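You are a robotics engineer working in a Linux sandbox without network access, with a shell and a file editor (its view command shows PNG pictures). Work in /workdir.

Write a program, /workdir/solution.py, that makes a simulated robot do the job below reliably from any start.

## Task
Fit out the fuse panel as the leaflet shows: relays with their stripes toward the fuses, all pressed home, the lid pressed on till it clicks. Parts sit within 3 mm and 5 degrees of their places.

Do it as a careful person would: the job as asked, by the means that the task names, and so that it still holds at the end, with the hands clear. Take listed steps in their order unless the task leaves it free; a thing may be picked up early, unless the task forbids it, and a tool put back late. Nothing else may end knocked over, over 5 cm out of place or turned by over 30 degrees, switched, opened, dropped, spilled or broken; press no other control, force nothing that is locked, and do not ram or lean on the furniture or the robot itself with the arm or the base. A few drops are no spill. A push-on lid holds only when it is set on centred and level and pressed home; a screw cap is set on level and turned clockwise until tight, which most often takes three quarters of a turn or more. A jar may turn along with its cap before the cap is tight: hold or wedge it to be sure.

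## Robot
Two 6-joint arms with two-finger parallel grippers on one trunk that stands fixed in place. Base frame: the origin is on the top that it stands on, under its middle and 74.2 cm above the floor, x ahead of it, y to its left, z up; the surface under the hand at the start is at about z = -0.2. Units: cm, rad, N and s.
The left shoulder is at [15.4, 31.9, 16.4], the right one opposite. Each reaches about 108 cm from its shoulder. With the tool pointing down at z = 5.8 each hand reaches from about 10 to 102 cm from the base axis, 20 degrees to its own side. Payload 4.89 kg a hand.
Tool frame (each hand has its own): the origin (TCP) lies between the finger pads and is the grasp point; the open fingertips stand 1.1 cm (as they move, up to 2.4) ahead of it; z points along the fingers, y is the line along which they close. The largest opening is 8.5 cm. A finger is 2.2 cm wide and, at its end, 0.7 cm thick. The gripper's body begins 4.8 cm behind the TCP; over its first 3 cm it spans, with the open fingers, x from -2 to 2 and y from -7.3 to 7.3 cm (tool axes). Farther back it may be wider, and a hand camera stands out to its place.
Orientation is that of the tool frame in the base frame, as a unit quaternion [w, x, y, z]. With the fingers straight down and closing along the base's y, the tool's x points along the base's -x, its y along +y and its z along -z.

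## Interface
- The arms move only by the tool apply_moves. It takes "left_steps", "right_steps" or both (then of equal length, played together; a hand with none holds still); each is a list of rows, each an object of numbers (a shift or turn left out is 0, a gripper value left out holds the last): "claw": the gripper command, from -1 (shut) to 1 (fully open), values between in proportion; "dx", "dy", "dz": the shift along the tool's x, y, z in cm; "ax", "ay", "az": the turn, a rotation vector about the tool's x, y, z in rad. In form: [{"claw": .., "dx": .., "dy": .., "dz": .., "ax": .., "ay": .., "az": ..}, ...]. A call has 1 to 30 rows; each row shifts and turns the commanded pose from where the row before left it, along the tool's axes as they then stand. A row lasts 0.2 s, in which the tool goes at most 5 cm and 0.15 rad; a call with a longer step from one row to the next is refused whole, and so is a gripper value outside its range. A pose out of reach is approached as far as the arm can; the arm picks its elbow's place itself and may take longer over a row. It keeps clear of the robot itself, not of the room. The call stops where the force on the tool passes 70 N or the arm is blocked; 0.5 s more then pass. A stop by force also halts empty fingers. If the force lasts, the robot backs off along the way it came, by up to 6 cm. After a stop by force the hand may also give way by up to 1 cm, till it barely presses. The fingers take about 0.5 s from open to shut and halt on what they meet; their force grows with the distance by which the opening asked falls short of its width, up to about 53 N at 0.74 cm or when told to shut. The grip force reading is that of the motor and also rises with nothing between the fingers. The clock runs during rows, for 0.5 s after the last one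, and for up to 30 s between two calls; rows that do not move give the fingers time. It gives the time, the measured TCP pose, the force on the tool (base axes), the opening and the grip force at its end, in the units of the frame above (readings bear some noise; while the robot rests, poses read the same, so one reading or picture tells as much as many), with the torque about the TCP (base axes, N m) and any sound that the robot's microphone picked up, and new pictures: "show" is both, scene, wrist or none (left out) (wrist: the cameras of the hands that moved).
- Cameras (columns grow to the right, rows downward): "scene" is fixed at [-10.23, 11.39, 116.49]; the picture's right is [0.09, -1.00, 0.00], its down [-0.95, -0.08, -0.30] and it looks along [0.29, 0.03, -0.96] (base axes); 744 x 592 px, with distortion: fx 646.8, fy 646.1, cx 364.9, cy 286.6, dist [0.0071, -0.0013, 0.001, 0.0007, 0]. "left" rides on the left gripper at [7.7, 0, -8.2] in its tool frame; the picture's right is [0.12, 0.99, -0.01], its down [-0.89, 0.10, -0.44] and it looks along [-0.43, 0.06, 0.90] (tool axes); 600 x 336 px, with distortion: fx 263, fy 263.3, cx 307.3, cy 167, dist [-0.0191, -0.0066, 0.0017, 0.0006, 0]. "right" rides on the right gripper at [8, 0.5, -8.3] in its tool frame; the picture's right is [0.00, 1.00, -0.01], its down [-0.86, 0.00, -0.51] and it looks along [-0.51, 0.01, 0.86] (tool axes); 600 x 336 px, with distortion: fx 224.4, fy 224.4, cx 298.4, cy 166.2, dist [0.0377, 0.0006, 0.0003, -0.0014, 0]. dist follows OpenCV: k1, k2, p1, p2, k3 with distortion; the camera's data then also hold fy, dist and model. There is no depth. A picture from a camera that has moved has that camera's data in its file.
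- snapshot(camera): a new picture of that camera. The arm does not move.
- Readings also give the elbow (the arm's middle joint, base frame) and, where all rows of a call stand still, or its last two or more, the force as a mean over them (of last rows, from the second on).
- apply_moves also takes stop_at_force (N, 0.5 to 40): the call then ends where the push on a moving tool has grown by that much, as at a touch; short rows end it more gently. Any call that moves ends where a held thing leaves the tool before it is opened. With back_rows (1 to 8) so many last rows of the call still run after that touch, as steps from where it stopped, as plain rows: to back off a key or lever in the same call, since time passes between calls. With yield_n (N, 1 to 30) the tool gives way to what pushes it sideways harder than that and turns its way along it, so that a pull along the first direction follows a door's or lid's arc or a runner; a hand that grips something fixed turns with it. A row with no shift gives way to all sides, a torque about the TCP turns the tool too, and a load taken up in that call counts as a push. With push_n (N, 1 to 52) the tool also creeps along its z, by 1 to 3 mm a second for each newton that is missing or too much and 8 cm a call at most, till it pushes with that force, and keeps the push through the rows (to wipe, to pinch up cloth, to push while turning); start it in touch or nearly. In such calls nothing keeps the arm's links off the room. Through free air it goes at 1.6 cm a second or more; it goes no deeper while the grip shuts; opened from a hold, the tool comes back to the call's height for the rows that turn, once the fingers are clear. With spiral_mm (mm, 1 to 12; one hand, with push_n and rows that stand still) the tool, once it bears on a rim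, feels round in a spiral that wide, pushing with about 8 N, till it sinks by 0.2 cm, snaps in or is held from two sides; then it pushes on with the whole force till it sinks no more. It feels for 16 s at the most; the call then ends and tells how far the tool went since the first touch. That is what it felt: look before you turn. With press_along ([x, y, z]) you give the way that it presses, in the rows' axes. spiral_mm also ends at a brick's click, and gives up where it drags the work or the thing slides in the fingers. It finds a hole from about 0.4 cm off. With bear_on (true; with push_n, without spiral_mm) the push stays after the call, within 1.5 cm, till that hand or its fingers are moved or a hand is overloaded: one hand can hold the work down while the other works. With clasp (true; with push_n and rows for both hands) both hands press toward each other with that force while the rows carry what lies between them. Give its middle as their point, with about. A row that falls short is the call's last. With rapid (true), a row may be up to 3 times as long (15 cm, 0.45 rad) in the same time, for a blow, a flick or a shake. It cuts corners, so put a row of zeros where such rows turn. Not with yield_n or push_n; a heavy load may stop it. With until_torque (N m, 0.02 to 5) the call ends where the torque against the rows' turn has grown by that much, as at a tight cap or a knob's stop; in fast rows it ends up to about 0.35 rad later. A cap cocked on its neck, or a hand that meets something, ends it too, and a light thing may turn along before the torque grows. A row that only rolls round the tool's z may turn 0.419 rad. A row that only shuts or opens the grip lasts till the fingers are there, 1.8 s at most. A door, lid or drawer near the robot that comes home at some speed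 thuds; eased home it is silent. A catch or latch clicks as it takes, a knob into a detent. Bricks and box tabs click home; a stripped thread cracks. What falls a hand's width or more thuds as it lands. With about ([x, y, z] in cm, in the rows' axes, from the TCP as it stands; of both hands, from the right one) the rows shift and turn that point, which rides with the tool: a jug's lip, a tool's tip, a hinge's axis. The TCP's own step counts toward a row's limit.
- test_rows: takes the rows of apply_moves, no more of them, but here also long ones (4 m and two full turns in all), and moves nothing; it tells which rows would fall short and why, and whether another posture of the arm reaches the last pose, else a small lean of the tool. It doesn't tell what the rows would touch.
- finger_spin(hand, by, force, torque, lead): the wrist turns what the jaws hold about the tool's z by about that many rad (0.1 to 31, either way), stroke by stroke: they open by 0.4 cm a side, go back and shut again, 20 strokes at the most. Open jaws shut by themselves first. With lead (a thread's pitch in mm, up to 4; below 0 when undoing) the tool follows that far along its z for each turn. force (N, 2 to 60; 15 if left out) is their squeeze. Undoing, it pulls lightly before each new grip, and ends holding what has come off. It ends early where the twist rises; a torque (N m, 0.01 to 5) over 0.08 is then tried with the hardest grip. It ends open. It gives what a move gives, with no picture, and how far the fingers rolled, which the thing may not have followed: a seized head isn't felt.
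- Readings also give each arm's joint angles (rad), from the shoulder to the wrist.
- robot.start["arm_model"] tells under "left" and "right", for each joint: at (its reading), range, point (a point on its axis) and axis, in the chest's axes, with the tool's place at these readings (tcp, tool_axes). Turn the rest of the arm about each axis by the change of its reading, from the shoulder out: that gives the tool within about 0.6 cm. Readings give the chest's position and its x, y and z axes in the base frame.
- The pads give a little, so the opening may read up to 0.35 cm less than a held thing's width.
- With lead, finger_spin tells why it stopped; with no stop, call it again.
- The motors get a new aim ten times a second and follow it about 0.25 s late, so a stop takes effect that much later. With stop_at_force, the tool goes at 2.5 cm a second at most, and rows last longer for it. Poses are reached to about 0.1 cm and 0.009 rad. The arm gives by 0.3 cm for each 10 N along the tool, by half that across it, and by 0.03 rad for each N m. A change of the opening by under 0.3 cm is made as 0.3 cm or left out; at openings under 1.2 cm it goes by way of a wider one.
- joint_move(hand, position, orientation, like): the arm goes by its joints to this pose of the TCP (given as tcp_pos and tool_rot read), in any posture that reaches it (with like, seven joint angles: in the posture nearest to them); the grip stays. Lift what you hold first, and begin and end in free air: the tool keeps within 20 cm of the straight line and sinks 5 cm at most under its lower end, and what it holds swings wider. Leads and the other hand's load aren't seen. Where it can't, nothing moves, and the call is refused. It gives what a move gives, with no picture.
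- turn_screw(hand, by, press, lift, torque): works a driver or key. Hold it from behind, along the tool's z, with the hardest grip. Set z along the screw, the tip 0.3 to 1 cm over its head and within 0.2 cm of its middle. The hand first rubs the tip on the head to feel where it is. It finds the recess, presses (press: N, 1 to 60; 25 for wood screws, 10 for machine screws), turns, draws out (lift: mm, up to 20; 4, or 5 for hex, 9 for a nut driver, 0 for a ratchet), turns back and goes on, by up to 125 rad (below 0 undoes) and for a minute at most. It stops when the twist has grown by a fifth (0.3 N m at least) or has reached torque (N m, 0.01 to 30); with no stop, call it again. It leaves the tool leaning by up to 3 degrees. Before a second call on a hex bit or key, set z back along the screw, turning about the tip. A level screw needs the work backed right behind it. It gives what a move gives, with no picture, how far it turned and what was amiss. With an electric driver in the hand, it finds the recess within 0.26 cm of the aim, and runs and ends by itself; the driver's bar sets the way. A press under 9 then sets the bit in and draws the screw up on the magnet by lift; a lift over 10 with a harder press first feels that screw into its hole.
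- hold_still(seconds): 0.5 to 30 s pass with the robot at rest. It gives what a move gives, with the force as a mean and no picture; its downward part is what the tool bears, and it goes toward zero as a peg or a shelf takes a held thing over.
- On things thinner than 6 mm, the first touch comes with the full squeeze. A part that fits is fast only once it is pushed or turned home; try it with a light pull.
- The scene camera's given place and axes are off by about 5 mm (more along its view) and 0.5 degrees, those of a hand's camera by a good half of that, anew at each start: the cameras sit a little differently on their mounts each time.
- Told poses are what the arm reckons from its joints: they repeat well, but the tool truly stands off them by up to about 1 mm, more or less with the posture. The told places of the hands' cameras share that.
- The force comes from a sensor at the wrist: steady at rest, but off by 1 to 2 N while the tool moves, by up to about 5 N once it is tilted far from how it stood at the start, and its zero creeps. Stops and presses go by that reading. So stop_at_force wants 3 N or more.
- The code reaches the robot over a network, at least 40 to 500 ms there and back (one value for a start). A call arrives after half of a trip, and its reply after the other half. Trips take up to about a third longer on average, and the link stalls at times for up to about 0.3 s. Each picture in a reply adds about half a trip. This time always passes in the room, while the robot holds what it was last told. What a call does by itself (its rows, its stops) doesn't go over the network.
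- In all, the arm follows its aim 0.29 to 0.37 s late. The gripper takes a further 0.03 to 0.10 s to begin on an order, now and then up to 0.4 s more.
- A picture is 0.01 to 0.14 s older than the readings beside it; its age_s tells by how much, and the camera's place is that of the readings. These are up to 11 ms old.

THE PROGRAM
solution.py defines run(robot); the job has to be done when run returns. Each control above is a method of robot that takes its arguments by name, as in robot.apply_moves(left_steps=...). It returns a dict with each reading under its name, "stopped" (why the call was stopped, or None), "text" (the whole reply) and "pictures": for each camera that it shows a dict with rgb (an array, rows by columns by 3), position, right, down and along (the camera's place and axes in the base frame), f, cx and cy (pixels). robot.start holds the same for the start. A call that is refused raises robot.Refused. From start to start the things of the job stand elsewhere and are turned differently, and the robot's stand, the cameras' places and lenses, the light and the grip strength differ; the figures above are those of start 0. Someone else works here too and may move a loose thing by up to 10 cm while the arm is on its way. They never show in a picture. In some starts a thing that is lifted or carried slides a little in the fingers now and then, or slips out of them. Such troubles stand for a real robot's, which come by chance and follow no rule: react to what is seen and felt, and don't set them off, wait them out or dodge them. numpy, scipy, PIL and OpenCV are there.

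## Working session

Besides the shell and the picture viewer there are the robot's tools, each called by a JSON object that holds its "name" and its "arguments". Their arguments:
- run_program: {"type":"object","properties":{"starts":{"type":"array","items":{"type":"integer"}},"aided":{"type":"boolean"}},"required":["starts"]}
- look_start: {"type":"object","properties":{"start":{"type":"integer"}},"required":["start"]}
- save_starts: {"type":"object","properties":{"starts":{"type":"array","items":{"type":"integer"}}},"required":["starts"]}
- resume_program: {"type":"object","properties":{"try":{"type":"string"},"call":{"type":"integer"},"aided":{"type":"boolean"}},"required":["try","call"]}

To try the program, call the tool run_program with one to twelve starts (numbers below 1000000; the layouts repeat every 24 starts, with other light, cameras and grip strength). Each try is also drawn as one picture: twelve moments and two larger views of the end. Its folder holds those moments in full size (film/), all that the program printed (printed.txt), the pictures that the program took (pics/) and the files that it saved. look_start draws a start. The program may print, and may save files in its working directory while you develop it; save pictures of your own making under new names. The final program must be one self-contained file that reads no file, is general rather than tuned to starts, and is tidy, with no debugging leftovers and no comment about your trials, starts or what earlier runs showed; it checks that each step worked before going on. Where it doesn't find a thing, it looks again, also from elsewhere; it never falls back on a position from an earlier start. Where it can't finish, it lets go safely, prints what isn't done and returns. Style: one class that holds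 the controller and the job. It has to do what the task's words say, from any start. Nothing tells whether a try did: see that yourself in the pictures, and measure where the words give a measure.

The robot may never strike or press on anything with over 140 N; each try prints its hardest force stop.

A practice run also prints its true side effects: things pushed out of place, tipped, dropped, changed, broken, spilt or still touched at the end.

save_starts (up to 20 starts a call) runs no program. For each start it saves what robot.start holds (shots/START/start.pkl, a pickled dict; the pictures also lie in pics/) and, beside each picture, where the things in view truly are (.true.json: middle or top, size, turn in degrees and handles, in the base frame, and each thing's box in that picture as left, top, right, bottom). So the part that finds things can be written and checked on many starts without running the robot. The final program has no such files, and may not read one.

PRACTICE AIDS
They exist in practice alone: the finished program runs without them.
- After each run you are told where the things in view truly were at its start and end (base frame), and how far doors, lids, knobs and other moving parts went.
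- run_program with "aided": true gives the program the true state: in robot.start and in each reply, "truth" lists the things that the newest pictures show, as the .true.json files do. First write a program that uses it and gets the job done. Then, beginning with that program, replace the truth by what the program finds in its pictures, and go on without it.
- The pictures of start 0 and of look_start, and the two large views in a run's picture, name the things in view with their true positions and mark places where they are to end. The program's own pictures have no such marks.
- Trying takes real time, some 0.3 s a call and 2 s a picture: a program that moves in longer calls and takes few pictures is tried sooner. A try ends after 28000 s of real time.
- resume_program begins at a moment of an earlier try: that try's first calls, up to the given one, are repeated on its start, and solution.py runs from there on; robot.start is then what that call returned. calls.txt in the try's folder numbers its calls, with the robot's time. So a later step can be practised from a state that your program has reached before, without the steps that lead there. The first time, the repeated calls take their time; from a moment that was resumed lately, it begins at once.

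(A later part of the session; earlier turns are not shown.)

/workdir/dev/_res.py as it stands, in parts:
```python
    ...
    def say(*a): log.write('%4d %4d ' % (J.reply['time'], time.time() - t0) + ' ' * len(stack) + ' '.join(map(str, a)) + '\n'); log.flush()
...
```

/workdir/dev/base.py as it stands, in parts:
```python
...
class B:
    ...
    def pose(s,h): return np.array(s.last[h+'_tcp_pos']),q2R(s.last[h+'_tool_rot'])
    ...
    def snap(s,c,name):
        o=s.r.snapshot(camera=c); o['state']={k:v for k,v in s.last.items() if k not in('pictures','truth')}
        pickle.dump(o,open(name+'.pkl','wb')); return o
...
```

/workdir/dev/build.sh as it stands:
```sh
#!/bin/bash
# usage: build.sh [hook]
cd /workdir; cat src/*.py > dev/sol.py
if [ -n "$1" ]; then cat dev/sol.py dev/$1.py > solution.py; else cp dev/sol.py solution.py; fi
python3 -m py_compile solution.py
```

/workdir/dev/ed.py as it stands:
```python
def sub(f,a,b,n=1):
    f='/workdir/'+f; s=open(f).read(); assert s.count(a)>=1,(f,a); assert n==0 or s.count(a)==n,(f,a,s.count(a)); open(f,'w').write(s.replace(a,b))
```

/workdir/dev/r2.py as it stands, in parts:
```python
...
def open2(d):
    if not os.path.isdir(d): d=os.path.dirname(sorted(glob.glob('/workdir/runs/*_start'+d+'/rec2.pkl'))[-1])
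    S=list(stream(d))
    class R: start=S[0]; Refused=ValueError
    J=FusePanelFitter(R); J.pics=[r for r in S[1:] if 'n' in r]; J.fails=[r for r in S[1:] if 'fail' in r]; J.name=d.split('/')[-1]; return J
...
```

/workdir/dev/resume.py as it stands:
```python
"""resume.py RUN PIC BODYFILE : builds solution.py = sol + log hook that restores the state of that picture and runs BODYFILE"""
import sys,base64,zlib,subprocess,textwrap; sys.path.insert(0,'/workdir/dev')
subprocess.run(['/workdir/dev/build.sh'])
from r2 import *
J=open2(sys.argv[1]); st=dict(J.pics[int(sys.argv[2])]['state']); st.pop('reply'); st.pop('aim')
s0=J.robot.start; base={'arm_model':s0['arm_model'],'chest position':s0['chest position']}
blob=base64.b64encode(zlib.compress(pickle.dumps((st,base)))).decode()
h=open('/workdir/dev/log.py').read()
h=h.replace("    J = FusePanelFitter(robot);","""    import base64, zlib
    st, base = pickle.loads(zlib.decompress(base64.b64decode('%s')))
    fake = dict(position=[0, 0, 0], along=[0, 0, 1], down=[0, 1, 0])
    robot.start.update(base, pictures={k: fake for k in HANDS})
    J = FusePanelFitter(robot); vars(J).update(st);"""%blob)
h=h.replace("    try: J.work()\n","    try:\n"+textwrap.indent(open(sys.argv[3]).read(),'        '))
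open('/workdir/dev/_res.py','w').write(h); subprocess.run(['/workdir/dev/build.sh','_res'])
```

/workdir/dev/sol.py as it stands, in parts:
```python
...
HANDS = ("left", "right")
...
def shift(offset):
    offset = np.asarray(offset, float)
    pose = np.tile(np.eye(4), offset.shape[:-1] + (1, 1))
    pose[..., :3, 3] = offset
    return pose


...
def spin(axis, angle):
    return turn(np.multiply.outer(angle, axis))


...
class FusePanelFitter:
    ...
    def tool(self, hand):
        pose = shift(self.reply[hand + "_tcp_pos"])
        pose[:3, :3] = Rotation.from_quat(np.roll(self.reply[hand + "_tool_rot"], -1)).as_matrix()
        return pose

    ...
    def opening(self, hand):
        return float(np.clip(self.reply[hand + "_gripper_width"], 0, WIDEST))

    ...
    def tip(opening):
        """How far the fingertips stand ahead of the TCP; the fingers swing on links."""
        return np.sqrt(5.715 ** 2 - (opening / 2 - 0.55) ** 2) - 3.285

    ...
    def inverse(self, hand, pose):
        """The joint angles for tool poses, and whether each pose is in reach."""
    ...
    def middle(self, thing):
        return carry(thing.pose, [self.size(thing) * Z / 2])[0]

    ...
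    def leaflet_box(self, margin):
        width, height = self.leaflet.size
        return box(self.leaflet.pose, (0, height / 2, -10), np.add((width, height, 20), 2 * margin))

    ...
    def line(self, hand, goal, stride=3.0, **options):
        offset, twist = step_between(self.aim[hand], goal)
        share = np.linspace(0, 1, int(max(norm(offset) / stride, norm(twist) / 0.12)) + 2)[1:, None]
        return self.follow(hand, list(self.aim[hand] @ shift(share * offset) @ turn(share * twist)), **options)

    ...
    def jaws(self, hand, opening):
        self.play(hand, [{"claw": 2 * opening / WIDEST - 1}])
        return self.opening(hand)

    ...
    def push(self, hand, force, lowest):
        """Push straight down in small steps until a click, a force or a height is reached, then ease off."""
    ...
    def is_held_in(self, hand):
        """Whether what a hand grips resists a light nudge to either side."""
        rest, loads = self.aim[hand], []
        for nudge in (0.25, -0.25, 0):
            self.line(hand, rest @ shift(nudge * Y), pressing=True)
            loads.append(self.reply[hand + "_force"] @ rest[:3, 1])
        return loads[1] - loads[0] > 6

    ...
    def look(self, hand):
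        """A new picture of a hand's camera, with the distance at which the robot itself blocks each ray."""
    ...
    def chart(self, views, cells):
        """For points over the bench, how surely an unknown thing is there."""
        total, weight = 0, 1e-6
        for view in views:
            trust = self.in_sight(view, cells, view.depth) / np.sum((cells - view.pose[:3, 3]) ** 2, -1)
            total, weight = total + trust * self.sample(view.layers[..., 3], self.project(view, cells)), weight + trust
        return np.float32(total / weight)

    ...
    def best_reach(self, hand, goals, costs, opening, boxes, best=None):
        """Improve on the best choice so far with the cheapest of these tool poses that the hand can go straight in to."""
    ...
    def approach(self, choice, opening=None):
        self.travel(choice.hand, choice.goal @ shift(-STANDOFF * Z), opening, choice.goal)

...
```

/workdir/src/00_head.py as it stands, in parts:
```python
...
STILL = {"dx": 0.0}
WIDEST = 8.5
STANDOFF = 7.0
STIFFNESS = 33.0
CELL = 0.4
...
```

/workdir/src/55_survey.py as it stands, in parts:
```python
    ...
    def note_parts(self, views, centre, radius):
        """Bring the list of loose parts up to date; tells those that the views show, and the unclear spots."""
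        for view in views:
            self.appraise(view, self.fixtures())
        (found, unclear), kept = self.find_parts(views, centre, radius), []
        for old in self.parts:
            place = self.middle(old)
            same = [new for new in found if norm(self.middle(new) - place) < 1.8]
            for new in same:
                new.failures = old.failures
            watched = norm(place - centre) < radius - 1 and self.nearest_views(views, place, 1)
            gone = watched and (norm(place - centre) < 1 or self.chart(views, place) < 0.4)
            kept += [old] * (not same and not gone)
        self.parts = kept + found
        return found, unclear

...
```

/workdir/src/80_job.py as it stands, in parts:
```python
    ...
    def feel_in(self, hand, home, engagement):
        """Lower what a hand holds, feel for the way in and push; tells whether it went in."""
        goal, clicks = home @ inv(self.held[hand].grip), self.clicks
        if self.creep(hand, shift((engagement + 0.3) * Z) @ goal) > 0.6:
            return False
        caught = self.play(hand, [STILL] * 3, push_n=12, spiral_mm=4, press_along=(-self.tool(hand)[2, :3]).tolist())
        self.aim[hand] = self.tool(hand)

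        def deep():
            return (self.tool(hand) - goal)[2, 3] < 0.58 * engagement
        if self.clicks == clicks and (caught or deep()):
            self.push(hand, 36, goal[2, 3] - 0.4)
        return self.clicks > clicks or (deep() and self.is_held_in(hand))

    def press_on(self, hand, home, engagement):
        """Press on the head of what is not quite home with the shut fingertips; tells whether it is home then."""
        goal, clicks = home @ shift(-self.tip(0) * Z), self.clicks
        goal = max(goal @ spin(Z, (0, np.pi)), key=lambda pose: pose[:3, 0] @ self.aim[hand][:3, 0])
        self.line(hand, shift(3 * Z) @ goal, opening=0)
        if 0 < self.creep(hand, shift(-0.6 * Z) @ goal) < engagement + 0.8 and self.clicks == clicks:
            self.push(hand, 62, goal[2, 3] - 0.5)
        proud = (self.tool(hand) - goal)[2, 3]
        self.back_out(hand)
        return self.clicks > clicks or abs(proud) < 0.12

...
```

```bash
cd /workdir && grep -h 'RESULT\|Error' runs/031_start114/log.txt | cut -c17-200 | sort -s -k1,1
```

```text
 E10 0/8.99 10/8.99 21/8.95 32/8.85 30/8.45* 0/8.47
 E10 1/9.03 10/9.02 23/8.95 32/8.88 30/8.44* 2/8.46
 E10 1/8.98 13/8.98 22/8.94 31/8.89 1/8.47!128* 0/8.47
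 E10 1/9.02 11/9.02 23/8.99 32/8.94 32/8.48* 0/8.49
 E10 1/8.98 11/8.98 24/8.97 33/8.91 42/8.83 44/8.42* 0/8.46
 E10 1/8.99 10/8.98 22/8.96 31/8.90 1/8.44!70* 0/8.46
 E10 2/8.99 11/8.99 23/8.96 32/8.88 33/8.43* 2/8.46
 E10 1/8.99 10/8.97 23/8.94 33/8.89 31/8.45* 0/8.46
 E10 1/8.99 11/8.98 24/8.97 33/8.90 42/8.82 2/8.46!70* 1/8.46
 E10 1/8.96 11/8.96 23/8.92 33/8.87 33/8.42* 3/8.45
 E25 1/9.09 13/9.09 23/9.05 31/8.98 35/8.55* 3/8.57
 E25 1/9.10 13/9.08 23/9.06 32/8.98 44/8.94 2/8.56!136* 2/8.56
 E25 1/9.10 13/9.08 24/9.07 33/9.00 15/8.55!127* 0/8.58
 E25 1/9.08 14/9.07 23/9.06 34/9.01 43/8.93 2/8.56!97* 0/8.56
 E25 2/9.08 14/9.06 24/9.03 33/8.97 35/8.56* 1/8.58
 E25 2/9.08 14/9.07 25/9.06 35/9.03 44/8.98 2/8.56!84* 0/8.57
 E25 2/9.09 14/9.08 24/9.05 34/8.98 44/8.94 2/8.58!138* 0/8.59
 E25 1/9.07 14/9.06 24/9.05 34/9.00 35/8.56* 2/8.59
 E25 1/9.09 11/9.07 23/9.08 31/8.99 31/8.56* 1/8.59
 E25 1/9.08 13/9.07 23/9.02 33/8.95 35/8.56* 0/8.55
 EO10 0/9.00 10/9.00 23/8.97 32/8.91 33/8.48* 0/8.51
 EO10 1/9.02 10/9.02 22/8.99 33/8.92 2/8.54!70* 0/8.54
 EO10 1/9.04 10/9.03 23/8.99 32/8.91 32/8.49* 1/8.52
 EO10 0/9.08 10/9.06 20/9.04 30/8.94 30/8.50* 0/8.52
 EO10 1/9.02 11/9.02 23/9.00 33/8.90 0/8.51!70* 0/8.51
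 EO10 2/9.05 11/9.05 24/9.02 33/8.93 32/8.48* 1/8.51
 EO10 2/9.05 12/9.04 24/9.00 33/8.90 34/8.51* 1/8.53
 EO10 2/9.05 11/9.03 21/9.01 31/8.95 31/8.49* 1/8.50
 EO10 1/9.02 10/9.02 23/8.98 32/8.91 32/8.49* 1/8.52
 EO10 2/9.02 12/9.02 24/8.98 33/8.92 2/8.50!70* 0/8.51
 G 14/7.78 27/7.78 36/7.71 35/7.21* 3/7.21
 G 14/7.85 24/7.84 33/7.73 41/7.56 38/7.09* -3/7.08
 G 16/7.76 26/7.77 35/7.68 34/7.21* 0/7.21
 G 13/7.79 26/7.78 33/7.69 35/7.30* 0/7.29
 G 13/7.87 26/7.83 33/7.74 33/7.32* 0/7.32
 G 14/7.84 24/7.84 32/7.75 33/7.28* 0/7.28
 G 14/7.87 26/7.86 35/7.75 35/7.30* 0/7.30
 G 16/7.86 27/7.85 36/7.75 42/7.57 33/6.80* 3/6.80
 G 16/7.80 26/7.79 35/7.73 35/7.31* 0/7.31
 G 13/7.82 27/7.81 35/7.73 34/7.29* 0/7.29
```

```bash
cd /workdir && sed -n 195,219p runs/028_start109/log.txt | sed 's/the force on the tool//; s/changed by as much as was asked; the c//; s/{.*}//' | cut -c11-160; python - <<'E'
import sys; sys.path.insert(0,'dev')
from r2 import *
J=open2('runs/028_start109'); print([(r['n'],r['call']) for r in J.pics if 'plug_in' in r['tag']])
E
```

```text
check_seats  call 465 pic 105
fit_seat (2, 0) call 467 pic 106
 note_parts pics[106, 107] [51.42 49.    0.45] 8 -> [fuse[51.4 48.9  0.4] q0.86 h145]
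 plan_grasp fuse[51.4 48.9  0.4] q0.86 h145 -> left c1.7 o4.5
 pick_up fuse[51.4 48.9  0.4] q0.86 h145 left c1.7 o4.5 call 471 pic 108
 hand_over left call 476 pic 109
  plan_meeting left -> c3.0 [45.  4. 13.]
  measure_grip left pics[109, 110] [-0. -0. -0.] [-0.  0. -0.]
  plan_meeting left -> c-8.3 [45.  4. 13.]
  measure_grip right pics[111, 112] [ 0. -0.  0.] [-0. -0. -0.]
 plug_in right (2, 0) call 488 pic 113
  measure_grip right pics[113] [ 0. -0. -0.] [-0.  0. -0.]
   *call 496 right  it sank and bears again, or is held from two sides; the comm None [26.14, 15.35, 7.46] F [-0.9, -0.1, 1.2] w 0.83 [[-0.25, -0.11, 
   *call 498 right   None [26.14, 15.36, 7.41] F [-3.8, -5.0, 20.7] w 0.83 []
   *call 499 right   None [26.12, 15.32, 7.25] F [-3.5, -3.9, 26.8] w 0.83 []
   *call 500 right   None [26.12, 15.32, 7.25] F [-4.5, -4.9, 32.9] w 0.83 []
   *call 501 right   None [26.11, 15.32, 7.24] F [-1.5, -3.5, 34.4] w 0.83 []
   is_held_in right -> True
  feel_in right [26.33 15.43  5.77] 1.19 -> True
   *call 509 right    None [26.37, 15.45, 8.54] F [0.3, 0.3, 1.4] w 0.0 []
   *call 511 right   None [26.38, 15.45, 8.51] F [-0.9, -3.7, 21.1] w 0.0 []
   *call 512 right   None [26.39, 15.46, 8.49] F [-1.6, -5.9, 30.7] w 0.0 []
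   *call 513 right   None [26.39, 15.45, 8.47] F [-1.5, -6.0, 41.7] w 0.0 []
   *call 514 right   passed its limit at 70 N (the readings snap [26.38, 15.46, 8.1] F [-0.1, 0.9, 2.0] w 0.0 []
  press_on right [26.33 15.43  5.77] 1.19 -> True
[(31, 85), (39, 126), (47, 164), (55, 195), (63, 230), (72, 272), (80, 308), (88, 354), (96, 399), (104, 445), (113, 492), (124, 564), (135, 630), (143, 678), (151, 724)]
```

```bash
cd /workdir && cat > tmp/body.py <<'E'
SEAT = (2, 0)
J.aim = {h: J.tool(h) for h in HANDS}
q = min((-1.57, 1.57), key=lambda a: abs(J.inverse('right', J.aim['right'] @ spin(Z, a))[0][5]))
VARIANTS = [('G', 58), ('O90', 1.2, (0, 0, q), (0, 0, 0), '')] * 12
E
cat tmp/rig.py >> tmp/body.py; python dev/resume.py runs/028_start109 113 tmp/body.py
```

```text
(no output)
```

{"name": "resume_program", "arguments": {"try": "028_start109", "call": 492}}

```text
start 109: the program ran to its end; ended at 1873 s after 529 calls; force stops 0; side effects: fp fuse5 is still touched; picture: runs/032_start109/film.png
truly, at the start (base frame, cm): blade fuse middle [19.6, 43.1, 0.4], turned 48.0 degrees; blade fuse middle [48.7, 11.2, 0.4], turned -37.0 degrees; blade fuse middle [57.4, 32.5, 0.4], turned -51.0 degrees; blade fuse middle [51.9, 49.3, 0.4], turned -53.0 degrees; blade fuse middle [32.0, 19.2, 1.0], turned -171.0 degrees; blade fuse middle [26.3, 28.0, 0.4], turned -33.0 degrees; blade fuse middle [38.4, 48.9, 0.4], turned -96.0 degrees; blade fuse middle [43.7, 28.1, 0.4], turned 33.0 degrees; blade fuse middle [38.7, 20.5, 0.4], turned 65.0 degrees; cube relay middle [11.0, 3.5, 1.3], turned -113.0 degrees; cube relay middle [31.4, -38.0, 1.3], turned -91.0 degrees; cube relay middle [45.2, -1.3, 1.3], turned 118.0 degrees; cube relay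 middle [22.6, -13.8, 1.3], turned -120.0 degrees; cube relay middle [40.4, 6.3, 1.3], turned 132.0 degrees; panel lid middle [37.3, -19.7, 3.2], turned 94.0 degrees; fuse panel leaflet middle [61.2, -12.4, 14.3], turned -101.0 degrees
truly, at the end (base frame, cm): blade fuse middle [19.6, 43.1, 0.4], turned 48.0 degrees; blade fuse middle [27.6, 4.2, 4.1], turned 77.0 degrees; blade fuse middle [57.4, 32.5, 0.4], turned -51.0 degrees; blade fuse middle [26.3, 15.4, 4.2], turned 77.0 degrees; blade fuse middle [29.1, 11.1, 4.1], turned 77.0 degrees; blade fuse middle [13.7, 30.3, 0.4], turned 144.0 degrees; blade fuse middle [26.7, 0.7, 4.2], turned -103.0 degrees; blade fuse middle [28.3, 7.7, 4.1], turned 77.0 degrees; blade fuse middle [43.7, 28.1, 0.4], turned 33.0 degrees; blade fuse middle [29.9, 14.6, 4.2], turned 77.0 degrees; cube relay middle [31.7, 3.3, 4.5], turned -103.0 degrees; cube relay middle [34.1, 13.6, 4.5], turned -103.0 degrees; cube relay middle [33.3, 10.2, 4.4], turned -103.0 degrees; cube relay middle [32.4, 6.7, 4.5], turned -103.0 degrees; cube relay middle [30.9, -0.2, 4.5], turned -103.0 degrees; panel lid middle [37.3, -19.7, 3.2], turned 94.0 degrees
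sim 1872 real 708 pics 0
```

```bash
cd /workdir && grep -h 'RESULT\|Error\|goal' runs/032_start109/log.txt | cut -c11-200 | sort -s -k2,2; grep -v '\*call' runs/028_start112/log.txt | sed -n '1,12p;75,130p' | cut -c1-200
```

```text
RESULT G 9/6.89 19/6.89 30/6.89 39/6.88 47/6.88 54/6.86 56/6.84 0/6.84
RESULT G 10/7.30 19/7.30 30/7.29 39/7.29 41/6.91* -2/6.91
RESULT G 10/7.26 19/7.26 30/7.25 39/7.21 40/6.86* -1/6.86
RESULT G 9/7.34 21/7.34 29/7.33 33/7.10 38/6.88* -2/6.88
RESULT G 10/6.91 19/6.91 30/6.90 39/6.90 50/6.89 54/6.88 56/6.87 -1/6.87
RESULT G 8/7.39 18/7.39 29/7.39 38/7.39 38/6.93* 1/6.93
RESULT G 10/6.92 22/6.92 30/6.92 40/6.92 50/6.91 54/6.90 56/6.87 0/6.87
RESULT G 10/6.90 18/6.90 30/6.90 39/6.90 50/6.89 54/6.87 55/6.88 -1/6.88
RESULT G 10/7.28 19/7.28 30/7.28 39/7.27 41/6.92* -1/6.92
RESULT G 10/6.88 19/6.88 30/6.88 40/6.88 51/6.87 54/6.85 56/6.82 -1/6.81
RESULT G 10/6.93 19/6.93 31/6.92 40/6.92 49/6.92 54/6.89 56/6.87 -1/6.87
RESULT G 10/7.28 19/7.27 30/7.27 39/7.27 41/6.89* -2/6.89
RESULT O90 1/8.65 10/8.63 20/8.60 30/8.57 32/8.33 38/8.12* 1/8.16
RESULT O90 1/8.17 10/8.15 21/8.14 30/8.13 41/8.11 51/8.10 58/8.09 62/8.09 4/8.15
RESULT O90 1/8.64 9/8.61 18/8.56 26/8.54 35/8.51 37/8.10* 1/8.15
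RESULT O90 1/8.60 9/8.57 19/8.56 28/8.55 36/8.50 38/8.10* 1/8.16
RESULT O90 1/8.56 9/8.54 20/8.53 29/8.52 38/8.50 38/8.12* 1/8.16
RESULT O90 1/8.62 9/8.61 20/8.60 29/8.58 33/8.39 39/8.10* 1/8.16
RESULT O90 2/8.16 13/8.15 22/8.14 31/8.13 40/8.12 51/8.11 58/8.11 60/8.11 2/8.17
RESULT O90 1/8.65 9/8.63 17/8.61 30/8.54 34/8.35 39/8.11* 2/8.15
RESULT O90 1/8.58 11/8.55 20/8.52 29/8.51 38/8.49 40/8.12* 2/8.14
RESULT O90 1/8.65 9/8.63 18/8.61 28/8.58 34/8.38 39/8.10* 1/8.14
RESULT O90 1/8.68 9/8.66 20/8.62 30/8.61 33/8.28 40/8.11* 3/8.15
RESULT O90 1/8.24 9/8.21 20/8.15 29/8.14 37/8.10 47/8.10 58/8.09 60/8.09 3/8.15
goal [26.33 15.39  6.86]
   0    0 get_bearings  call 0 pic 0
  23   25  calibrate right pics[2, 3, 4, 5] -> None
  48   49  calibrate left pics[7, 8, 9, 10] -> None
  54   55  survey  call 29 pic 12
 100  173   note_parts pics[12, 13, 14, 15, 16, 17, 18, 19, 20, 21, 22, 23] [19.24  5.56  3.72] 99 -> [fuse[ 4.6 24.4  0.3] q0.67 h16, fuse[32.6 24.7  0.3] q0.74 h0, fuse[47.  33.2  0.3] q0.73 h-136]+
 100  173 fit_seat (0, 0) call 56 pic 24
 128  204  note_parts pics[24, 25, 26] [ 40.57 -18.02   0.9 ] 22 -> [relay[ 27.2 -15.6   1.2] q0.80 h-104, relay[31.1 -1.6  1.2] q0.65 L0.38, relay[21.4 -9.5  1.2] q0.72 L0.85] ?3
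 140  220  note_parts pics[27, 28, 29] [ 41.5  -12.91   0.9 ] 22 -> [relay[ 27.3 -15.7   1.2] q0.80 h-105, fuse[31.7  6.6  0.3] q0.77 h-136, relay[31.3 -1.6  1.2] q0.69 L0.38]+1
 151  231  note_parts pics[30, 31, 32] [42.57 -7.    0.9 ] 22 -> [fuse[31.8  6.6  0.3] q0.81 h-135, relay[ 27.4 -15.7   1.2] q0.79 h-104, relay[31.4 -1.6  1.2] q0.74 L0.37]+1 ?1
 167  247  note_parts pics[33, 34, 35] [18.98 13.13  0.9 ] 22 -> [fuse[32.5 25.1  0.3] q0.82 h-2, fuse[ 4.6 24.2  0.3] q0.76 h16, fuse[18.3 21.8  0.3] q0.82 h133]+5 ?2
 178  257  note_parts pics[36, 37] [15.69 -8.37  1.24] 8 -> [relay[21.5 -9.   1.2] q0.79 L0.89, relay[15.9 -8.4  1.2] q0.67 L0.36] ?2
 178  258  plan_grasp relay[15.9 -8.4  1.2] q0.67 L0.36 -> right c0.6 o4.5
 605  699  !! fit_seat the part is not to be found call 311 pic 92
 605  699 fit_seat (0, 4) call 311 pic 92
 612  704  note_parts pics[92, 93] [ 4.58 -1.54  1.24] 8 -> []
 618  710  note_parts pics[94, 95] [ 4.58 -1.54  1.24] 8 -> [] ?1
 625  716  note_parts pics[96, 97] [ 4.58 -1.54  1.24] 8 -> []
 631  723  note_parts pics[98, 99] [ 4.58 -1.54  1.24] 8 -> [] ?1
 636  729  note_parts pics[100, 101] [ 4.58 -1.54  1.24] 8 -> [] ?1
 643  735  note_parts pics[102, 103] [ 4.58 -1.54  1.24] 8 -> []
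 650  742  note_parts pics[104, 105] [ 4.58 -1.54  1.24] 8 -> [] ?1
 656  748  note_parts pics[106, 107] [ 4.58 -1.54  1.24] 8 -> []
 664  756  note_parts pics[108, 109] [ 4.58 -1.54  1.24] 8 -> []
 668  762  note_parts pics[110, 111] [ 4.58 -1.54  1.24] 8 -> [] ?1
 676  769  note_parts pics[112, 113] [ 4.58 -1.54  1.24] 8 -> []
 682  775  note_parts pics[114, 115] [ 4.58 -1.54  1.24] 8 -> [] ?1
 682  775  !! fit_seat the part is not to be found call 359 pic 116
 690  779 fit_seat (0, 4) call 361 pic 116
 694  784  note_parts pics[116, 117] [ 4.58 -1.54  1.24] 8 -> [] ?1
 701  790  note_parts pics[118, 119] [ 4.58 -1.54  1.24] 8 -> []
 707  797  note_parts pics[120, 121] [ 4.58 -1.54  1.24] 8 -> []
 715  804  note_parts pics[122, 123] [ 4.58 -1.54  1.24] 8 -> []
 720  810  note_parts pics[124, 125] [ 4.58 -1.54  1.24] 8 -> []
 727  819  note_parts pics[126, 127] [ 4.58 -1.54  1.24] 8 -> [] ?1
 733  825  note_parts pics[128, 129] [ 4.58 -1.54  1.24] 8 -> []
 739  831  note_parts pics[130, 131] [ 4.58 -1.54  1.24] 8 -> []
 744  837  note_parts pics[132, 133] [ 4.58 -1.54  1.24] 8 -> [] ?1
 749  843  note_parts pics[134, 135] [ 4.58 -1.54  1.24] 8 -> [] ?1
 755  849  note_parts pics[136, 137] [ 4.58 -1.54  1.24] 8 -> []
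 760  854  note_parts pics[138, 139] [ 4.58 -1.54  1.24] 8 -> [] ?1
 760  854  !! fit_seat the part is not to be found call 409 pic 140
 764  857 fit_seat (0, 4) call 411 pic 140
 770  863  note_parts pics[140, 141] [ 4.58 -1.54  1.24] 8 -> [] ?1
 776  868  note_parts pics[142, 143] [ 4.58 -1.54  1.24] 8 -> []
 782  875  note_parts pics[144, 145] [ 4.58 -1.54  1.24] 8 -> []
 788  881  note_parts pics[146, 147] [ 4.58 -1.54  1.24] 8 -> [] ?1
 793  888  note_parts pics[148, 149] [ 4.58 -1.54  1.24] 8 -> [] ?1
 799  895  note_parts pics[150, 151] [ 4.58 -1.54  1.24] 8 -> []
 804  901  note_parts pics[152, 153] [ 4.58 -1.54  1.24] 8 -> [] ?1
 811  907  note_parts pics[154, 155] [ 4.58 -1.54  1.24] 8 -> []
 817  913  note_parts pics[156, 157] [ 4.58 -1.54  1.24] 8 -> [] ?1
 821  919  note_parts pics[158, 159] [ 4.58 -1.54  1.24] 8 -> [] ?1
 827  927  note_parts pics[160, 161] [ 4.58 -1.54  1.24] 8 -> []
 833  933  note_parts pics[162, 163] [ 4.58 -1.54  1.24] 8 -> [] ?1
 833  933  !! fit_seat the part is not to be found call 459 pic 164
 833  933 check_seats  call 459 pic 164
 837  938 fit_seat (0, 4) call 461 pic 165
 844  944  note_parts pics[165, 166] [ 4.58 -1.54  1.24] 8 -> []
 849  951  note_parts pics[167, 168] [ 4.58 -1.54  1.24] 8 -> [] ?1
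 854  957  note_parts pics[169, 170] [ 4.58 -1.54  1.24] 8 -> [] ?1
 859  962  note_parts pics[171, 172] [ 4.58 -1.54  1.24] 8 -> [] ?1
 866  969  note_parts pics[173, 174] [ 4.58 -1.54  1.24] 8 -> []
 872  976  note_parts pics[175, 176] [ 4.58 -1.54  1.24] 8 -> [] ?1
 877  982  note_parts pics[177, 178] [ 4.58 -1.54  1.24] 8 -> [] ?1
 883  989  note_parts pics[179, 180] [ 4.58 -1.54  1.24] 8 -> [] ?1
 889  995  note_parts pics[181, 182] [ 4.58 -1.54  1.24] 8 -> []
 894 1001  note_parts pics[183, 184] [ 4.58 -1.54  1.24] 8 -> [] ?1
 900 1007  note_parts pics[185, 186] [ 4.58 -1.54  1.24] 8 -> []
```

```bash
cd /workdir && cat src/50_things.py; grep -v '\*call' runs/028_start112/log.txt | sed -n '13,75p' | grep -n '4\.[56] *-1\.[56]' | head -3 | cut -c1-250
```

```text
    # ------------------------------------------------------------------ fitting shapes to pictures

    def balanced(self, view):
        """A picture's tones with the camera's colour cast taken out."""
        return view.tone - self.tone(100 * self.white[view.hand]) * np.float32((0, 1, 1))

    def appraise(self, view, boxes):
        """Note for each pixel how far off the known things are, and how surely something else shows there."""
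        eye, rays = view.pose[:3, 3], self.rays[view.hand][1::3, 1::3] @ view.pose[:3, :3].T
        known, bench, paper = (cv2.resize(self.ray_depth(eye, rays, group), view.robot.shape[::-1], interpolation=cv2.INTER_NEAREST)
                               for group in (boxes, [self.bench()], [self.leaflet_box(1)]))
        view.depth = np.min([view.robot, known + 0.3, paper], 0)
        tone = self.balanced(view)
        bare = tone[(bench < view.depth) & (tone[..., 1] - tone[..., 2] > 0.15)]
        if len(bare) > 5000:
            self.wood[view.hand] = np.median(bare, 0)
        wood = self.wood[view.hand]
        chroma, light = tone[..., 1:], tone[..., 0] - wood[0]
        share = np.clip(chroma @ wood[1:] / (wood[1:] @ wood[1:]), 0.8, 1.25)
        odd = ramp(norm(chroma - share[..., None] * wood[1:], axis=-1), 0.07, 0.17)

        def lighter_than(ground):
            return light - cv2.blur(light * np.float32(ground), (91, 91)) / (cv2.blur(np.float32(ground), (91, 91)) + 0.02)
        odd = np.maximum(odd, ramp(lighter_than((bench < view.depth) * (1 - odd)), 0.15, 0.28) * (bench < view.depth))
        dull = cv2.dilate(np.uint8(known < 999), np.ones((7, 7))) > 0
        signs = ramp(norm(chroma, axis=-1), 0.25, 0.4), ramp(light, -0.1, 0.15), ramp(lighter_than(known < view.depth), 0.12, 0.32)
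        odd[dull] *= np.max(signs, 0)[dull]
        view.layers = np.dstack([tone, odd])

    def across(self, view, points, along, offsets):
        """A view's layers at some pixels to either side of edges, and how long the edges look there."""
        pixels = self.project(view, points)
        stretch = self.project(view, points + 0.1 * along) - pixels
        normal = unit(stretch)[..., ::-1] * (1, -1)
        values = self.sample(view.layers, pixels + np.multiply.outer(offsets, normal))
        return values, norm(stretch, axis=-1) * self.in_sight(view, points, view.depth)

    def box_score(self, views, size, colour=None):
        """A score for poses of a box: how well its edges and its colour show in the views."""
        edges = [(axis, a * np.roll(axis, 1), b * np.roll(axis, 2), share)
                 for axis in (X, Y, Z) for a, b, share in product((-1, 1), (-1, 1), (-0.38, -0.13, 0.13, 0.38))]
        points = np.array([share * axis + (a + b) / 2 for axis, a, b, share in edges]) * size
        faces = np.array([[a, b] for _, a, b, _ in edges])

        def score(poses):
            total, weight = 2.0, 8.0
            world = carry(poses, points)
            along = np.cross(faces[:, 0], faces[:, 1]) @ np.swapaxes(poses[:, :3, :3], 1, 2)
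            for view in views:
                facing = dot(unit(carry(inv(poses), [view.pose[:3, 3]]) - points)[:, :, None], faces) > 0
                rim = facing[..., 0] != facing[..., 1]
                values, length = self.across(view, world, np.where(facing[..., :1], along, -along), (1.2, 3.5, -1.2, -3.5))
                member = values[..., 3]
                if colour is not None:
                    leeway = 0.12 + 0.55 * norm(colour[1:])
                    member = member * ramp(norm((values[..., :3] - colour) / (0.8 + 2 * leeway, leeway, leeway), axis=-1), 1.4, 0.8)
                contrast = np.tanh(4 * norm(values[0, ..., :3] - values[2, ..., :3], axis=-1))
                outline = 0.4 * contrast + 0.3 * (member[:2] - member[2:]).sum(0)
                crease = facing.all(-1)
                total = total + np.sum(length * (rim * outline + 0.2 * crease * contrast), 1)
                weight = weight + np.sum(length * (rim + 0.1 * crease), 1)
            return total / weight
        return score

    def fit_box(self, score, pose, spread, normal=None):
        """Improve a box's pose, freely or sliding on the plane with this normal; spread is in cm and rad."""
        basis = np.eye(4) if normal is None else frame(0 * Z, normal @ pose[:3, :3], (0.5, 0.6, 0.7))

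        def poses(rows):
            return pose @ basis @ shift(rows[..., :3]) @ turn(rows[..., 3:]) @ basis.T

        free = np.repeat(spread, 3) * (1 if normal is None else (1, 1, 0, 0, 0, 1))
        row, quality = self.climb(lambda rows: score(poses(rows)), np.zeros(6), free, 16 if normal is None else 9, 72)
        return poses(row), quality

    def pin_score(self, views, kind, pose):
        """How well the edges of a part's pins show in the views."""
        width, (start, length) = PIN_WIDTH[kind], (BODY[kind][2], BELOW_BODY[kind][2])
        marks = []
        for x, y, flat in PINS[kind]:
            marks += [((x, y, start + share * length) + side * width * flat, Z) for side in (-0.5, 0.5) for share in (0.3, 0.55, 0.8)]
            marks += [((x, y, start + length) + side * width * flat, flat) for side in (-0.2, 0.2)]
        points, along = np.swapaxes(marks, 0, 1)
        points, along = carry(pose, points * self.scale), along @ pose[:3, :3].T
        if points[:, 2].min() < self.table - 0.4:
            return 0
        total, weight = 1.0, 3.0
        for view in views:
            rays = points - view.pose[:3, 3]
            values, length = self.across(view, points, along, (-1.7, 1.7))
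            length *= self.ray_depth(view.pose[:3, 3], unit(rays), self.boxes_of(Item(kind=kind, pose=pose))[:1]) > norm(rays, axis=1)
            brassy = ramp(-values[..., 2].min(0), 0.15, 0.4) if kind == "relay" else 1
            total += length @ (brassy * np.tanh(4 * norm(values[0, :, :3] - values[1, :, :3], axis=1)))
            weight += length.sum()
        return total / weight

    def print_score(self, views, kind, colour, near):
        """A score for poses of a relay near a given one: how well the print on its head matches the views."""
        points = grid(*[np.linspace(-1.32, 1.32, 23)] * 2, [0])
        ink = np.max([ramp(norm(points[:, None, :2] - np.linspace(ends[:2], ends[2:], 30), axis=-1).min(1) - thickness / 2, 0.1, -0.1)
                      for *ends, thickness in RELAY_PRINT], 0) * (1 if colour.saturation > 0.25 else -1)
        zones = [np.digitize(points[:, 1], (-0.95, -0.55, 0.15)) == zone for zone in range(4)]
        weights = [(kind == "relay") * ramp(unit(near[:3, 3] - view.pose[:3, 3]) @ near[:3, 2], 0.3, 0.7) for view in views]

        def pattern(values):
            return np.concatenate([unit(values[..., zone] - values[..., zone].mean(-1, keepdims=True)) / 2 for zone in zones], -1)

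        def score(poses):
            total = np.zeros(poses.shape[:-2])
            for view, weight in zip(views, weights):
                if weight:
                    total += weight * pattern(self.sample(view.tone[..., 0], self.project(view, carry(poses, points * self.scale)))) @ pattern(ink)
            return total / max(sum(weights), 0.5)
        return score

    @staticmethod
    def by_stripe(printed, pose):
        """A part's pose, turned by quarters about its axis where its print clearly asks for that."""
        nudges = grid(*[np.linspace(-0.48, 0.48, 9)] * 2, [0], np.linspace(-0.28, 0.28, 5))
        turned = pose @ spin(Z, np.arange(4) * np.pi / 2)
        matches = printed(turned[:, None] @ shift(nudges[:, :3]) @ spin(Z, nudges[:, 3])).max(1)
        return turned[matches.argmax() if matches.max() > 0.52 else 0]

    # ------------------------------------------------------------------ finding loose things

    def nearest_views(self, views, point, count):
        seeing = [view for view in views if self.in_sight(view, point, view.depth)]
        return sorted(seeing, key=lambda view: norm(view.pose[:3, 3] - point))[:count]

    def colour_at(self, views, point):
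        """The tone of what lies at a point, its hue and saturation, and how light it is beside the bench."""
        patch = point + grid(*[(-0.4, -0.2, 0, 0.2, 0.4)] * 2, [0])
        around = point * (1, 1, 0) + grid(*[np.linspace(-9, 9, 16)] * 2, [self.table])
        readings = []
        for view in self.nearest_views(views, point, 4) or views:
            pixels = self.project(view, patch)
            tone = np.median(self.sample(view.layers, pixels)[:, :3], 0)
            hue, saturation = self.hue(view.hand, np.median(self.sample(view.picture["rgb"], pixels), 0))
            bench = self.sample(view.layers, self.project(view, around))
            bench = bench[(bench[:, 3] < 0.3) & self.in_sight(view, around, view.depth), 0]
            readings.append([*tone, np.cos(hue), np.sin(hue), saturation, tone[0] - np.median([*bench, self.wood[view.hand][0]])])
        *tone, cos, sin, saturation, light = np.median(readings, 0)
        return Item(tone=np.array(tone), hue=np.arctan2(sin, cos), saturation=saturation, light=light)

    @staticmethod
    def colour_gap(a, b, tint=0.0, glare=0.0):
        """How unlike two colours are; about 1 between red and orange, and between grey and white."""
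        vivid = [ramp(colour.saturation, 0.2, 0.3) for colour in (a, b)]
        hue = np.abs((a.hue - b.hue - tint + np.pi) % (2 * np.pi) - np.pi) / 0.3
        return 4 * abs(vivid[0] - vivid[1]) + min(vivid) * hue + (1 - max(vivid)) * np.abs(a.light - b.light - glare) / 0.4

    def chart(self, views, cells):
        """For points over the bench, how surely an unknown thing is there."""
        total, weight = 0, 1e-6
        for view in views:
            trust = self.in_sight(view, cells, view.depth) / np.sum((cells - view.pose[:3, 3]) ** 2, -1)
            total, weight = total + trust * self.sample(view.layers[..., 3], self.project(view, cells)), weight + trust
        return np.float32(total / weight)

    def bench_cells(self):
        pose, half = self.bench()
        u, v = (np.arange(-reach, reach, CELL) for reach in half[:2])
        return carry(pose, grid(u, v, half[2:])).reshape(len(u), len(v), 3)

    def find_large(self, kind, views):
        """The lid or a holder, if the views show it."""
        size = np.multiply(BELOW_BODY.get(kind, BODY[kind]), self.scale)
        cells = self.bench_cells() + size * Z
        chart = self.chart(views, cells)
        offsets = grid(*[np.arange(-40, 41) * CELL] * 2, [0]).reshape(81, 81, 3)
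        guesses = []
        for angle in np.arange(0, np.pi, 0.1):
            beyond = box_distance(offsets, [box(spin(Z, angle), 0 * Z, size)])
            inside, ring = beyond < 0, (beyond > 0) & (beyond < 2)
            match = cv2.filter2D(chart, -1, inside / inside.sum() - 0.5 * ring / ring.sum(), borderType=cv2.BORDER_CONSTANT)
            guesses.append((match.max(), angle, cells.reshape(-1, 3)[match.argmax()]))
        match, angle, top = max(guesses, key=lambda guess: guess[0])
        if match < 0.6:
            return None
        pose = frame(top - size * Z / 2, -Z, (self.panel @ spin(Z, angle))[:3, 1])
        score = self.box_score(self.nearest_views(views, top, 6), size)
        pose, quality = self.fit_box(score, self.fit_box(score, pose, (0.6, 0.05), Z)[0], (0.15, 0.015), Z)
        return Item(kind=kind, pose=shift((BODY[kind][2] * self.scale * (kind == "lid") + size[2] / 2) * Z) @ pose, quality=quality, failures=0)

    def patch_score(self, views, size, centre):
        """A score for poses of a large box: how well it covers what is unknown round a point, and no bare bench."""
        samples = []
        for view in views:
            eye, rays = view.pose[:3, 3], self.rays[view.hand][::5, ::5] @ view.pose[:3, :3].T
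            telling = (self.ray_depth(eye, rays, [self.bench()]) < view.depth[::5, ::5]) & (norm(np.cross(rays, centre - eye), axis=-1) < 21)
            samples.append((eye, rays[telling], view.layers[::5, ::5, 3][telling] - 0.5))
        return lambda poses: np.array([sum(odd @ (self.ray_depth(eye, rays, [(pose, size / 2)]) < 999) for eye, rays, odd in samples) for pose in poses])

    def find_lid(self, views, place):
        """The lid near a place, or None. After a fall it may lie aslant on something."""
        for view in views:
            self.appraise(view, self.fixtures())
        (to_handle, handle), (to_shell, shell) = self.boxes_of(Item(kind="lid", pose=np.eye(4)))
        covers, rim, grip = self.patch_score(views, 2 * shell, place), self.box_score(views, 2 * shell), self.box_score(views, 2 * handle)

        def score(poses):
            return rim(poses) + 0.5 * grip(poses @ inv(to_shell) @ to_handle)
        level = self.upright(grid(*np.add.outer(place[:2], np.arange(-9, 10, 3)), self.table + shell[2], np.arange(0, np.pi, 0.32))) @ spin(X, np.pi)
        start, fits = level[covers(level).argmax()], []
        for normal in (Z, None, None, None):
            rough = self.fit_box(covers, start, (1.5, 0.15), normal)[0]
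            pose, quality = self.fit_box(score, self.fit_box(score, rough, (0.5, 0.05), normal)[0], (0.15, 0.015), normal)
            if normal is Z or pose[2, 3] > start[2, 3] + 0.5:
                fits.append(Item(kind="lid", pose=pose @ inv(to_shell), quality=quality, failures=0))
        lid = max(fits, key=lambda fit: fit.quality)
        return lid if lid.quality > 0.4 else None

    def kind_of(self, colour):
        return self.seat_kind(min(SEATS, key=lambda seat: self.colour_gap(colour, self.plan[seat])))

    def fit_body(self, views, point, size, tone):
        """The pose of a part's body near a point, and how well it fits. Most lie flat; some stand or lean."""
        score = self.box_score(views, size, tone)
        heights = np.unique(np.round([self.table, point[2] - 0.8], 2)) + size[1] / 2
        places = self.upright(grid(*np.add.outer(point[:2], (-0.6, -0.2, 0.2, 0.6)), heights, np.arange(0, np.pi, 0.2)))
        lying = places @ spin(X, np.pi / 2)
        pose, quality = self.fit_box(score, lying[score(lying).argmax()], (0.25, 0.12), Z)
        if quality > 0.8 or len(views) < 2:
            return pose, quality
        places = self.upright(grid(*np.add.outer(point[:2], (-0.5, 0, 0.5)), point[2] + np.arange(-0.5, 2.1, 0.5), np.arange(0, np.pi, 0.3)))
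        rests = [np.eye(4), spin(Y, np.pi / 2), spin(X, np.pi / 2)] if np.ptp(size) > 1 else [np.eye(4)]
        for start in [pose] + [places[score(places @ rest).argmax()] @ rest for rest in rests]:
            raised, merit = self.fit_box(score, start, (0.25, 0.15))
            lowest = raised[2, 3] - np.abs(raised[2, :3]) @ size / 2 - self.table
            propped = box_distance(raised[:3, 3], self.fixtures()) < 2.3 or raised[2, 3] > self.table + size[1] / 2 + 0.45
            if merit - 0.05 > quality and lowest > -0.2 and propped:
                pose, quality = raised, merit - 0.05
        return pose, quality

    def fit_part(self, views, point):
        """The fuse or relay that shows at a point, or None."""
        views = self.nearest_views(views, point, 4)
        if not views:
            return None
        colour = self.colour_at(views, point)
        for _ in range(2):
            kind = self.kind_of(colour)
            size = np.multiply(BODY[kind], self.scale)
            pose, quality = self.fit_body(views, point, size, colour.tone)
            colour = self.colour_at(views, pose[:3, 3] + 0.45 * Z / np.max(np.abs(pose[2, :3]) / size))
            if self.kind_of(colour) == kind:
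                options = [pose @ twist @ shift(-size * Z / 2) for twist in CUBE_TURNS
                           if np.allclose(np.abs(twist[:3, :3]) @ size, size, atol=0.4)]
                pose = max(options, key=lambda option: self.pin_score(views, kind, option))
                pose = self.by_stripe(self.print_score(views, kind, colour, pose), pose)
                return Item(kind=kind, pose=pose, colour=colour, quality=quality, failures=0)
        return None

    def find_parts(self, views, centre, radius):
        """The fuses and relays that the views show within a radius, and the spots where something shows that fits neither."""
        cells = self.bench_cells()
        for pose, half in self.fixtures():
            if abs(pose[2, 2]) > 0.99 and half.max() > 4:
                covered = box_distance(cells, [(pose, half + 99 * Z)]) < 0
                cells[covered, 2] = np.maximum(cells[covered, 2], pose[2, 3] + half[2])
        cells += 0.8 * Z
        chart = self.chart(views, cells)
        peaks = cv2.GaussianBlur(chart, (0, 0), 0.7 / CELL) - 0.7 * cv2.GaussianBlur(chart, (0, 0), 3 / CELL)
        found = (peaks == cv2.dilate(peaks, np.ones((5, 5)))) & (peaks > 0.3) & (norm((cells - centre)[..., :2], axis=-1) < radius)
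        parts, taken = [], [self.boxes_of(part)[0] for part in self.seated.values()]
        spots = sorted(zip(peaks[found], cells[found]), key=lambda spot: -spot[0])[:30]
        for peak, point in spots:
            part = self.fit_part(views, point) if box_distance(point, taken) > 0.3 else None
            if part and part.quality > 0.42 and box_distance(self.middle(part), [*taken, *self.panel_boxes(), self.leaflet_box(1)]) > 0:
                part.quality = min(part.quality, peak + 0.12)
                parts.append(part)
                taken += self.boxes_of(part)
        return parts, [point for _, point in spots if box_distance(point, taken) > 2]
```

```bash
cd /workdir && for r in 123,131 149,157 253,262; do sed -n ${r}p runs/028_start118/log.txt | sed 's/the force on the tool//; s/changed by as much as was asked; the c//' | cut -c1-190; echo; done; grep -h 'passed its limit' runs/02[235]_*/log.txt | grep -v snap | cut -c1-190
```

```text
 652  660 check_seats  call 315 pic 83
 656  664 fit_seat (1, 0) call 317 pic 84
 665  672  note_parts pics[84, 85] [22.3  -4.19 -0.31] 8 -> [fuse[22.2 -4.2 -0.3] q0.82 h-136]
 665  675  plan_grasp fuse[22.2 -4.2 -0.3] q0.82 h-136 -> right c10.6 o5.1
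 665  675  pick_up fuse[22.2 -4.2 -0.3] q0.82 h-136 right c10.6 o5.1 call 321 pic 86
 677  682   *call 327 right {}  passed its limit at 86 N (the readings None [21.5, -4.54, 2.32] F [0.5, 0.9, 1.0] w 2.07 []
 680  684  set_down right call 328 pic 87
 685  691   *call 332 right {'stop_at_force': 6}   None [37.29, -5.35, 2.27] F [-0.5, 0.3, 1.0] w 2.07 []
 700  702  note_parts pics[87, 88] [ 0.27 30.85 -0.31] 8 -> [fuse[ 7.6 29.9 -0.3] q0.80 h43, fuse[ 0.3 30.8 -0.3] q0.87 h-138]

 810  795   feel_in left [22.32 15.26  5.25] 1.23 -> True
 814  797 fit_seat (1, 1) call 389 pic 98
 821  804  note_parts pics[98, 99] [ 8.85  2.82 -0.31] 8 -> [fuse[ 8.8  2.7 -0.3] q0.88 h127]
 821  806  plan_grasp fuse[ 8.8  2.7 -0.3] q0.88 h127 -> left c10.7 o5.1
 821  806  pick_up fuse[ 8.8  2.7 -0.3] q0.88 h127 left c10.7 o5.1 call 393 pic 100
 833  815   *call 397 left {}  passed its limit at 71 N (the readings None [9.31, 4.03, 2.01] F [-0.1, 0.9, -0.1] w 2.07 []
 836  817  set_down left call 398 pic 101
 860  839  note_parts pics[101, 102] [26.95 23.42 -0.31] 8 -> [fuse[26.9 23.5 -0.3] q0.83 h126, fuse[32.5 23.9 -0.3] q0.79 h14]
 860  839  plan_grasp fuse[26.9 23.5 -0.3] q0.83 h126 -> right c2.2 o4.6

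1346 1328    *call 637 right {}  snap [18.88, 10.86, 6.23] F [-1.8, -0.1, 28.9] w 0.87 []
1349 1329   feel_in right [18.99 11.05  5.2 ] 1.23 -> True
1352 1332 fit_seat (2, 2) call 640 pic 153
1367 1344  note_parts pics[153, 154] [ 7.61 29.94 -0.31] 8 -> [fuse[ 7.5 30.  -0.3] q0.83 h45]
1367 1345  plan_grasp fuse[ 7.5 30.  -0.3] q0.83 h45 -> right c10.5 o5.1
1367 1345  pick_up fuse[ 7.5 30.  -0.3] q0.83 h45 right c10.5 o5.1 call 646 pic 155
1391 1370   *call 654 right {}  passed its limit at 70 N (the readings None [6.83, 29.15, 2.05] F [0.3, -1.9, 4.1] w 2.16 []
1394 1372  set_down right call 655 pic 156
1401 1384   *call 659 right {'stop_at_force': 6}   None [39.23, 5.48, 2.06] F [-0.3, -1.2, 0.7] w 2.13 []
1419 1397  note_parts pics[156, 157] [40.35  5.42 -0.15] 8 -> [fuse[40.   6.2 -0.3] q0.88 h45]

 358  307    *call 190 left {'push_n': 12, 'spiral_mm': 4} the force on the tool passed its limit at 70 N (the readings None [34.51, 1.13, 7.62] F [-0.3, -0.2, 0.0] w 2.71 []
 579  533    *call 230 left {'push_n': 12, 'spiral_mm': 4} the force on the tool passed its limit at 70 N (the readings None [22.54, 1.13, 8.27] F [0.6, 0.5, 0.0] w 2.72 []
 393  433    *call 204 left {'push_n': 12, 'spiral_mm': 4} the force on the tool passed its limit at 70 N (the readings None [28.28, 5.0, 7.52] F [0.0, -0.3, -0.8] w 2.67 [[0.01, -0.02, -0.0
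 665  687   *call 334 left {} the force on the tool passed its limit at 70 N (the readings None [9.17, 4.07, 2.19] F [-0.8, 0.8, 4.9] w 2.09 []
```

```bash
cd /workdir && python - <<'E'
import sys; sys.path.insert(0,'dev')
from ed import sub
sub('src/55_survey.py','''            gone = watched and (norm(place - centre) < 1 or self.chart(views, place) < 0.4)
''','''            gone = norm(place - centre) < 1 or (watched and self.chart(views, place) < 0.4)
''')
sub('src/80_job.py','''        return self.clicks > clicks or (deep() and self.is_held_in(hand))
''','''        if self.clicks == clicks:
            if not (deep() and self.is_held_in(hand)):
                return False
            self.push(hand, 58, goal[2, 3] - 0.1)
        return True
''')
sub('src/80_job.py','''        """Press on the head of what is not quite home with the shut fingertips; tells whether it is home then."""
        goal, clicks = home @ shift(-self.tip(0) * Z), self.clicks
        goal = max(goal @ spin(Z, (0, np.pi)), key=lambda pose: pose[:3, 0] @ self.aim[hand][:3, 0])
        self.line(hand, shift(3 * Z) @ goal, opening=0)
''','''        """Press on the head of what is not quite home; tells whether it is home then. Parted fingers cushion the snap."""
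        goals = home @ spin(Z, (-np.pi / 2, np.pi / 2)) @ shift(-self.tip(PARTED) * Z)
        choice = None
        for side in HANDS:
            choice = self.best_reach(side, goals, np.full(2, 3.0 * (side != hand)), PARTED, [self.leaflet_box(0.3)], choice)
        if choice.hand is None:
            return False
        hand, goal, clicks = choice.hand, choice.goal, self.clicks
        self.approach(choice, PARTED)
''')
sub('src/00_head.py','''WIDEST = 8.5
''','''WIDEST = 8.5
PARTED = 1.2
''')
E
cat > tmp/body.py <<'E'
J.aim = {h: J.tool(h) for h in HANDS}
h = 'right'
say(J.tool(h), J.table, [t.pose for t in J.parts if norm(J.middle(t) - J.tool(h)[:3, 3]) < 5])
for w in np.arange(4.6, 1.0, -0.35):
    J.jaws(h, w); say('w', w, J.opening(h), J.reply[h + '_force'], J.reply[h + '_finger_force'], J.tool(h)[:3, 3])
J.look(h)
E
python dev/resume.py runs/028_start118 86 tmp/body.py
```

```text
(no output)
```

{"name": "resume_program", "arguments": {"try": "028_start118", "call": 326}}

```text
start 118: the program ran to its end; ended at 693 s after 12 calls; force stops 2, the hardest at 75 N; side effects: fp fuse8 is still touched; picture: runs/033_start118/film.png
truly, at the start (base frame, cm): blade fuse middle [39.6, 23.9, -0.4], turned -4.0 degrees; blade fuse middle [30.8, 48.3, -0.4], turned -113.0 degrees; blade fuse middle [26.5, 22.9, -0.4], turned 146.0 degrees; blade fuse middle [8.4, 3.2, -0.4], turned 41.0 degrees; blade fuse middle [33.0, 24.2, -0.4], turned -69.0 degrees; blade fuse middle [8.1, 12.6, -0.4], turned 90.0 degrees; blade fuse middle [42.3, 33.9, -0.4], turned -27.0 degrees; blade fuse middle [-0.3, 30.6, -0.4], turned 116.0 degrees; blade fuse middle [21.6, -4.3, -0.4], turned 97.0 degrees; cube relay middle [41.6, 14.7, 0.6],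 turned 148.0 degrees; cube relay middle [41.5, -1.2, 0.6], turned -23.0 degrees; cube relay middle [36.0, 8.4, 0.6], turned -155.0 degrees; cube relay middle [7.0, -12.9, 0.6], turned 166.0 degrees; cube relay middle [15.1, -8.7, 0.6], turned 69.0 degrees; panel lid middle [42.6, -24.2, 2.5], turned -116.0 degrees; fuse panel leaflet middle [60.3, 16.5, 11.7], turned -84.0 degrees
truly, at the end (base frame, cm): blade fuse middle [39.6, 23.9, -0.4], turned -4.0 degrees; blade fuse middle [30.8, 48.3, -0.4], turned -113.0 degrees; blade fuse middle [26.5, 22.9, -0.4], turned 146.0 degrees; blade fuse middle [8.4, 3.2, -0.4], turned 41.0 degrees; blade fuse middle [33.0, 24.2, -0.4], turned -69.0 degrees; blade fuse middle [42.3, 33.9, -0.4], turned -27.0 degrees; blade fuse middle [21.1, -4.4, -0.3], turned 98.0 degrees; cube relay middle [28.3, 5.0, 3.8], turned -82.0 degrees; cube relay middle [26.7, 15.9, 3.9], turned -81.0 degrees; cube relay middle [27.2, 12.2, 3.9], turned -81.0 degrees; cube relay middle [28.9, 1.4, 3.8], turned -81.0 degrees; cube relay middle [27.7, 8.7, 3.9], turned -81.0 degrees; panel lid middle [42.6, -24.2, 2.5], turned -116.0 degrees; relay holder middle [24.1, -21.2, 0.2], turned -81.0 degrees; fuse holder middle [27.3, 37.6, 0.2], turned -26.0 degrees; fuse panel leaflet middle [60.3, 16.5, 11.7], turned -84.0 degrees
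sim 692 real 10 pics 1
```

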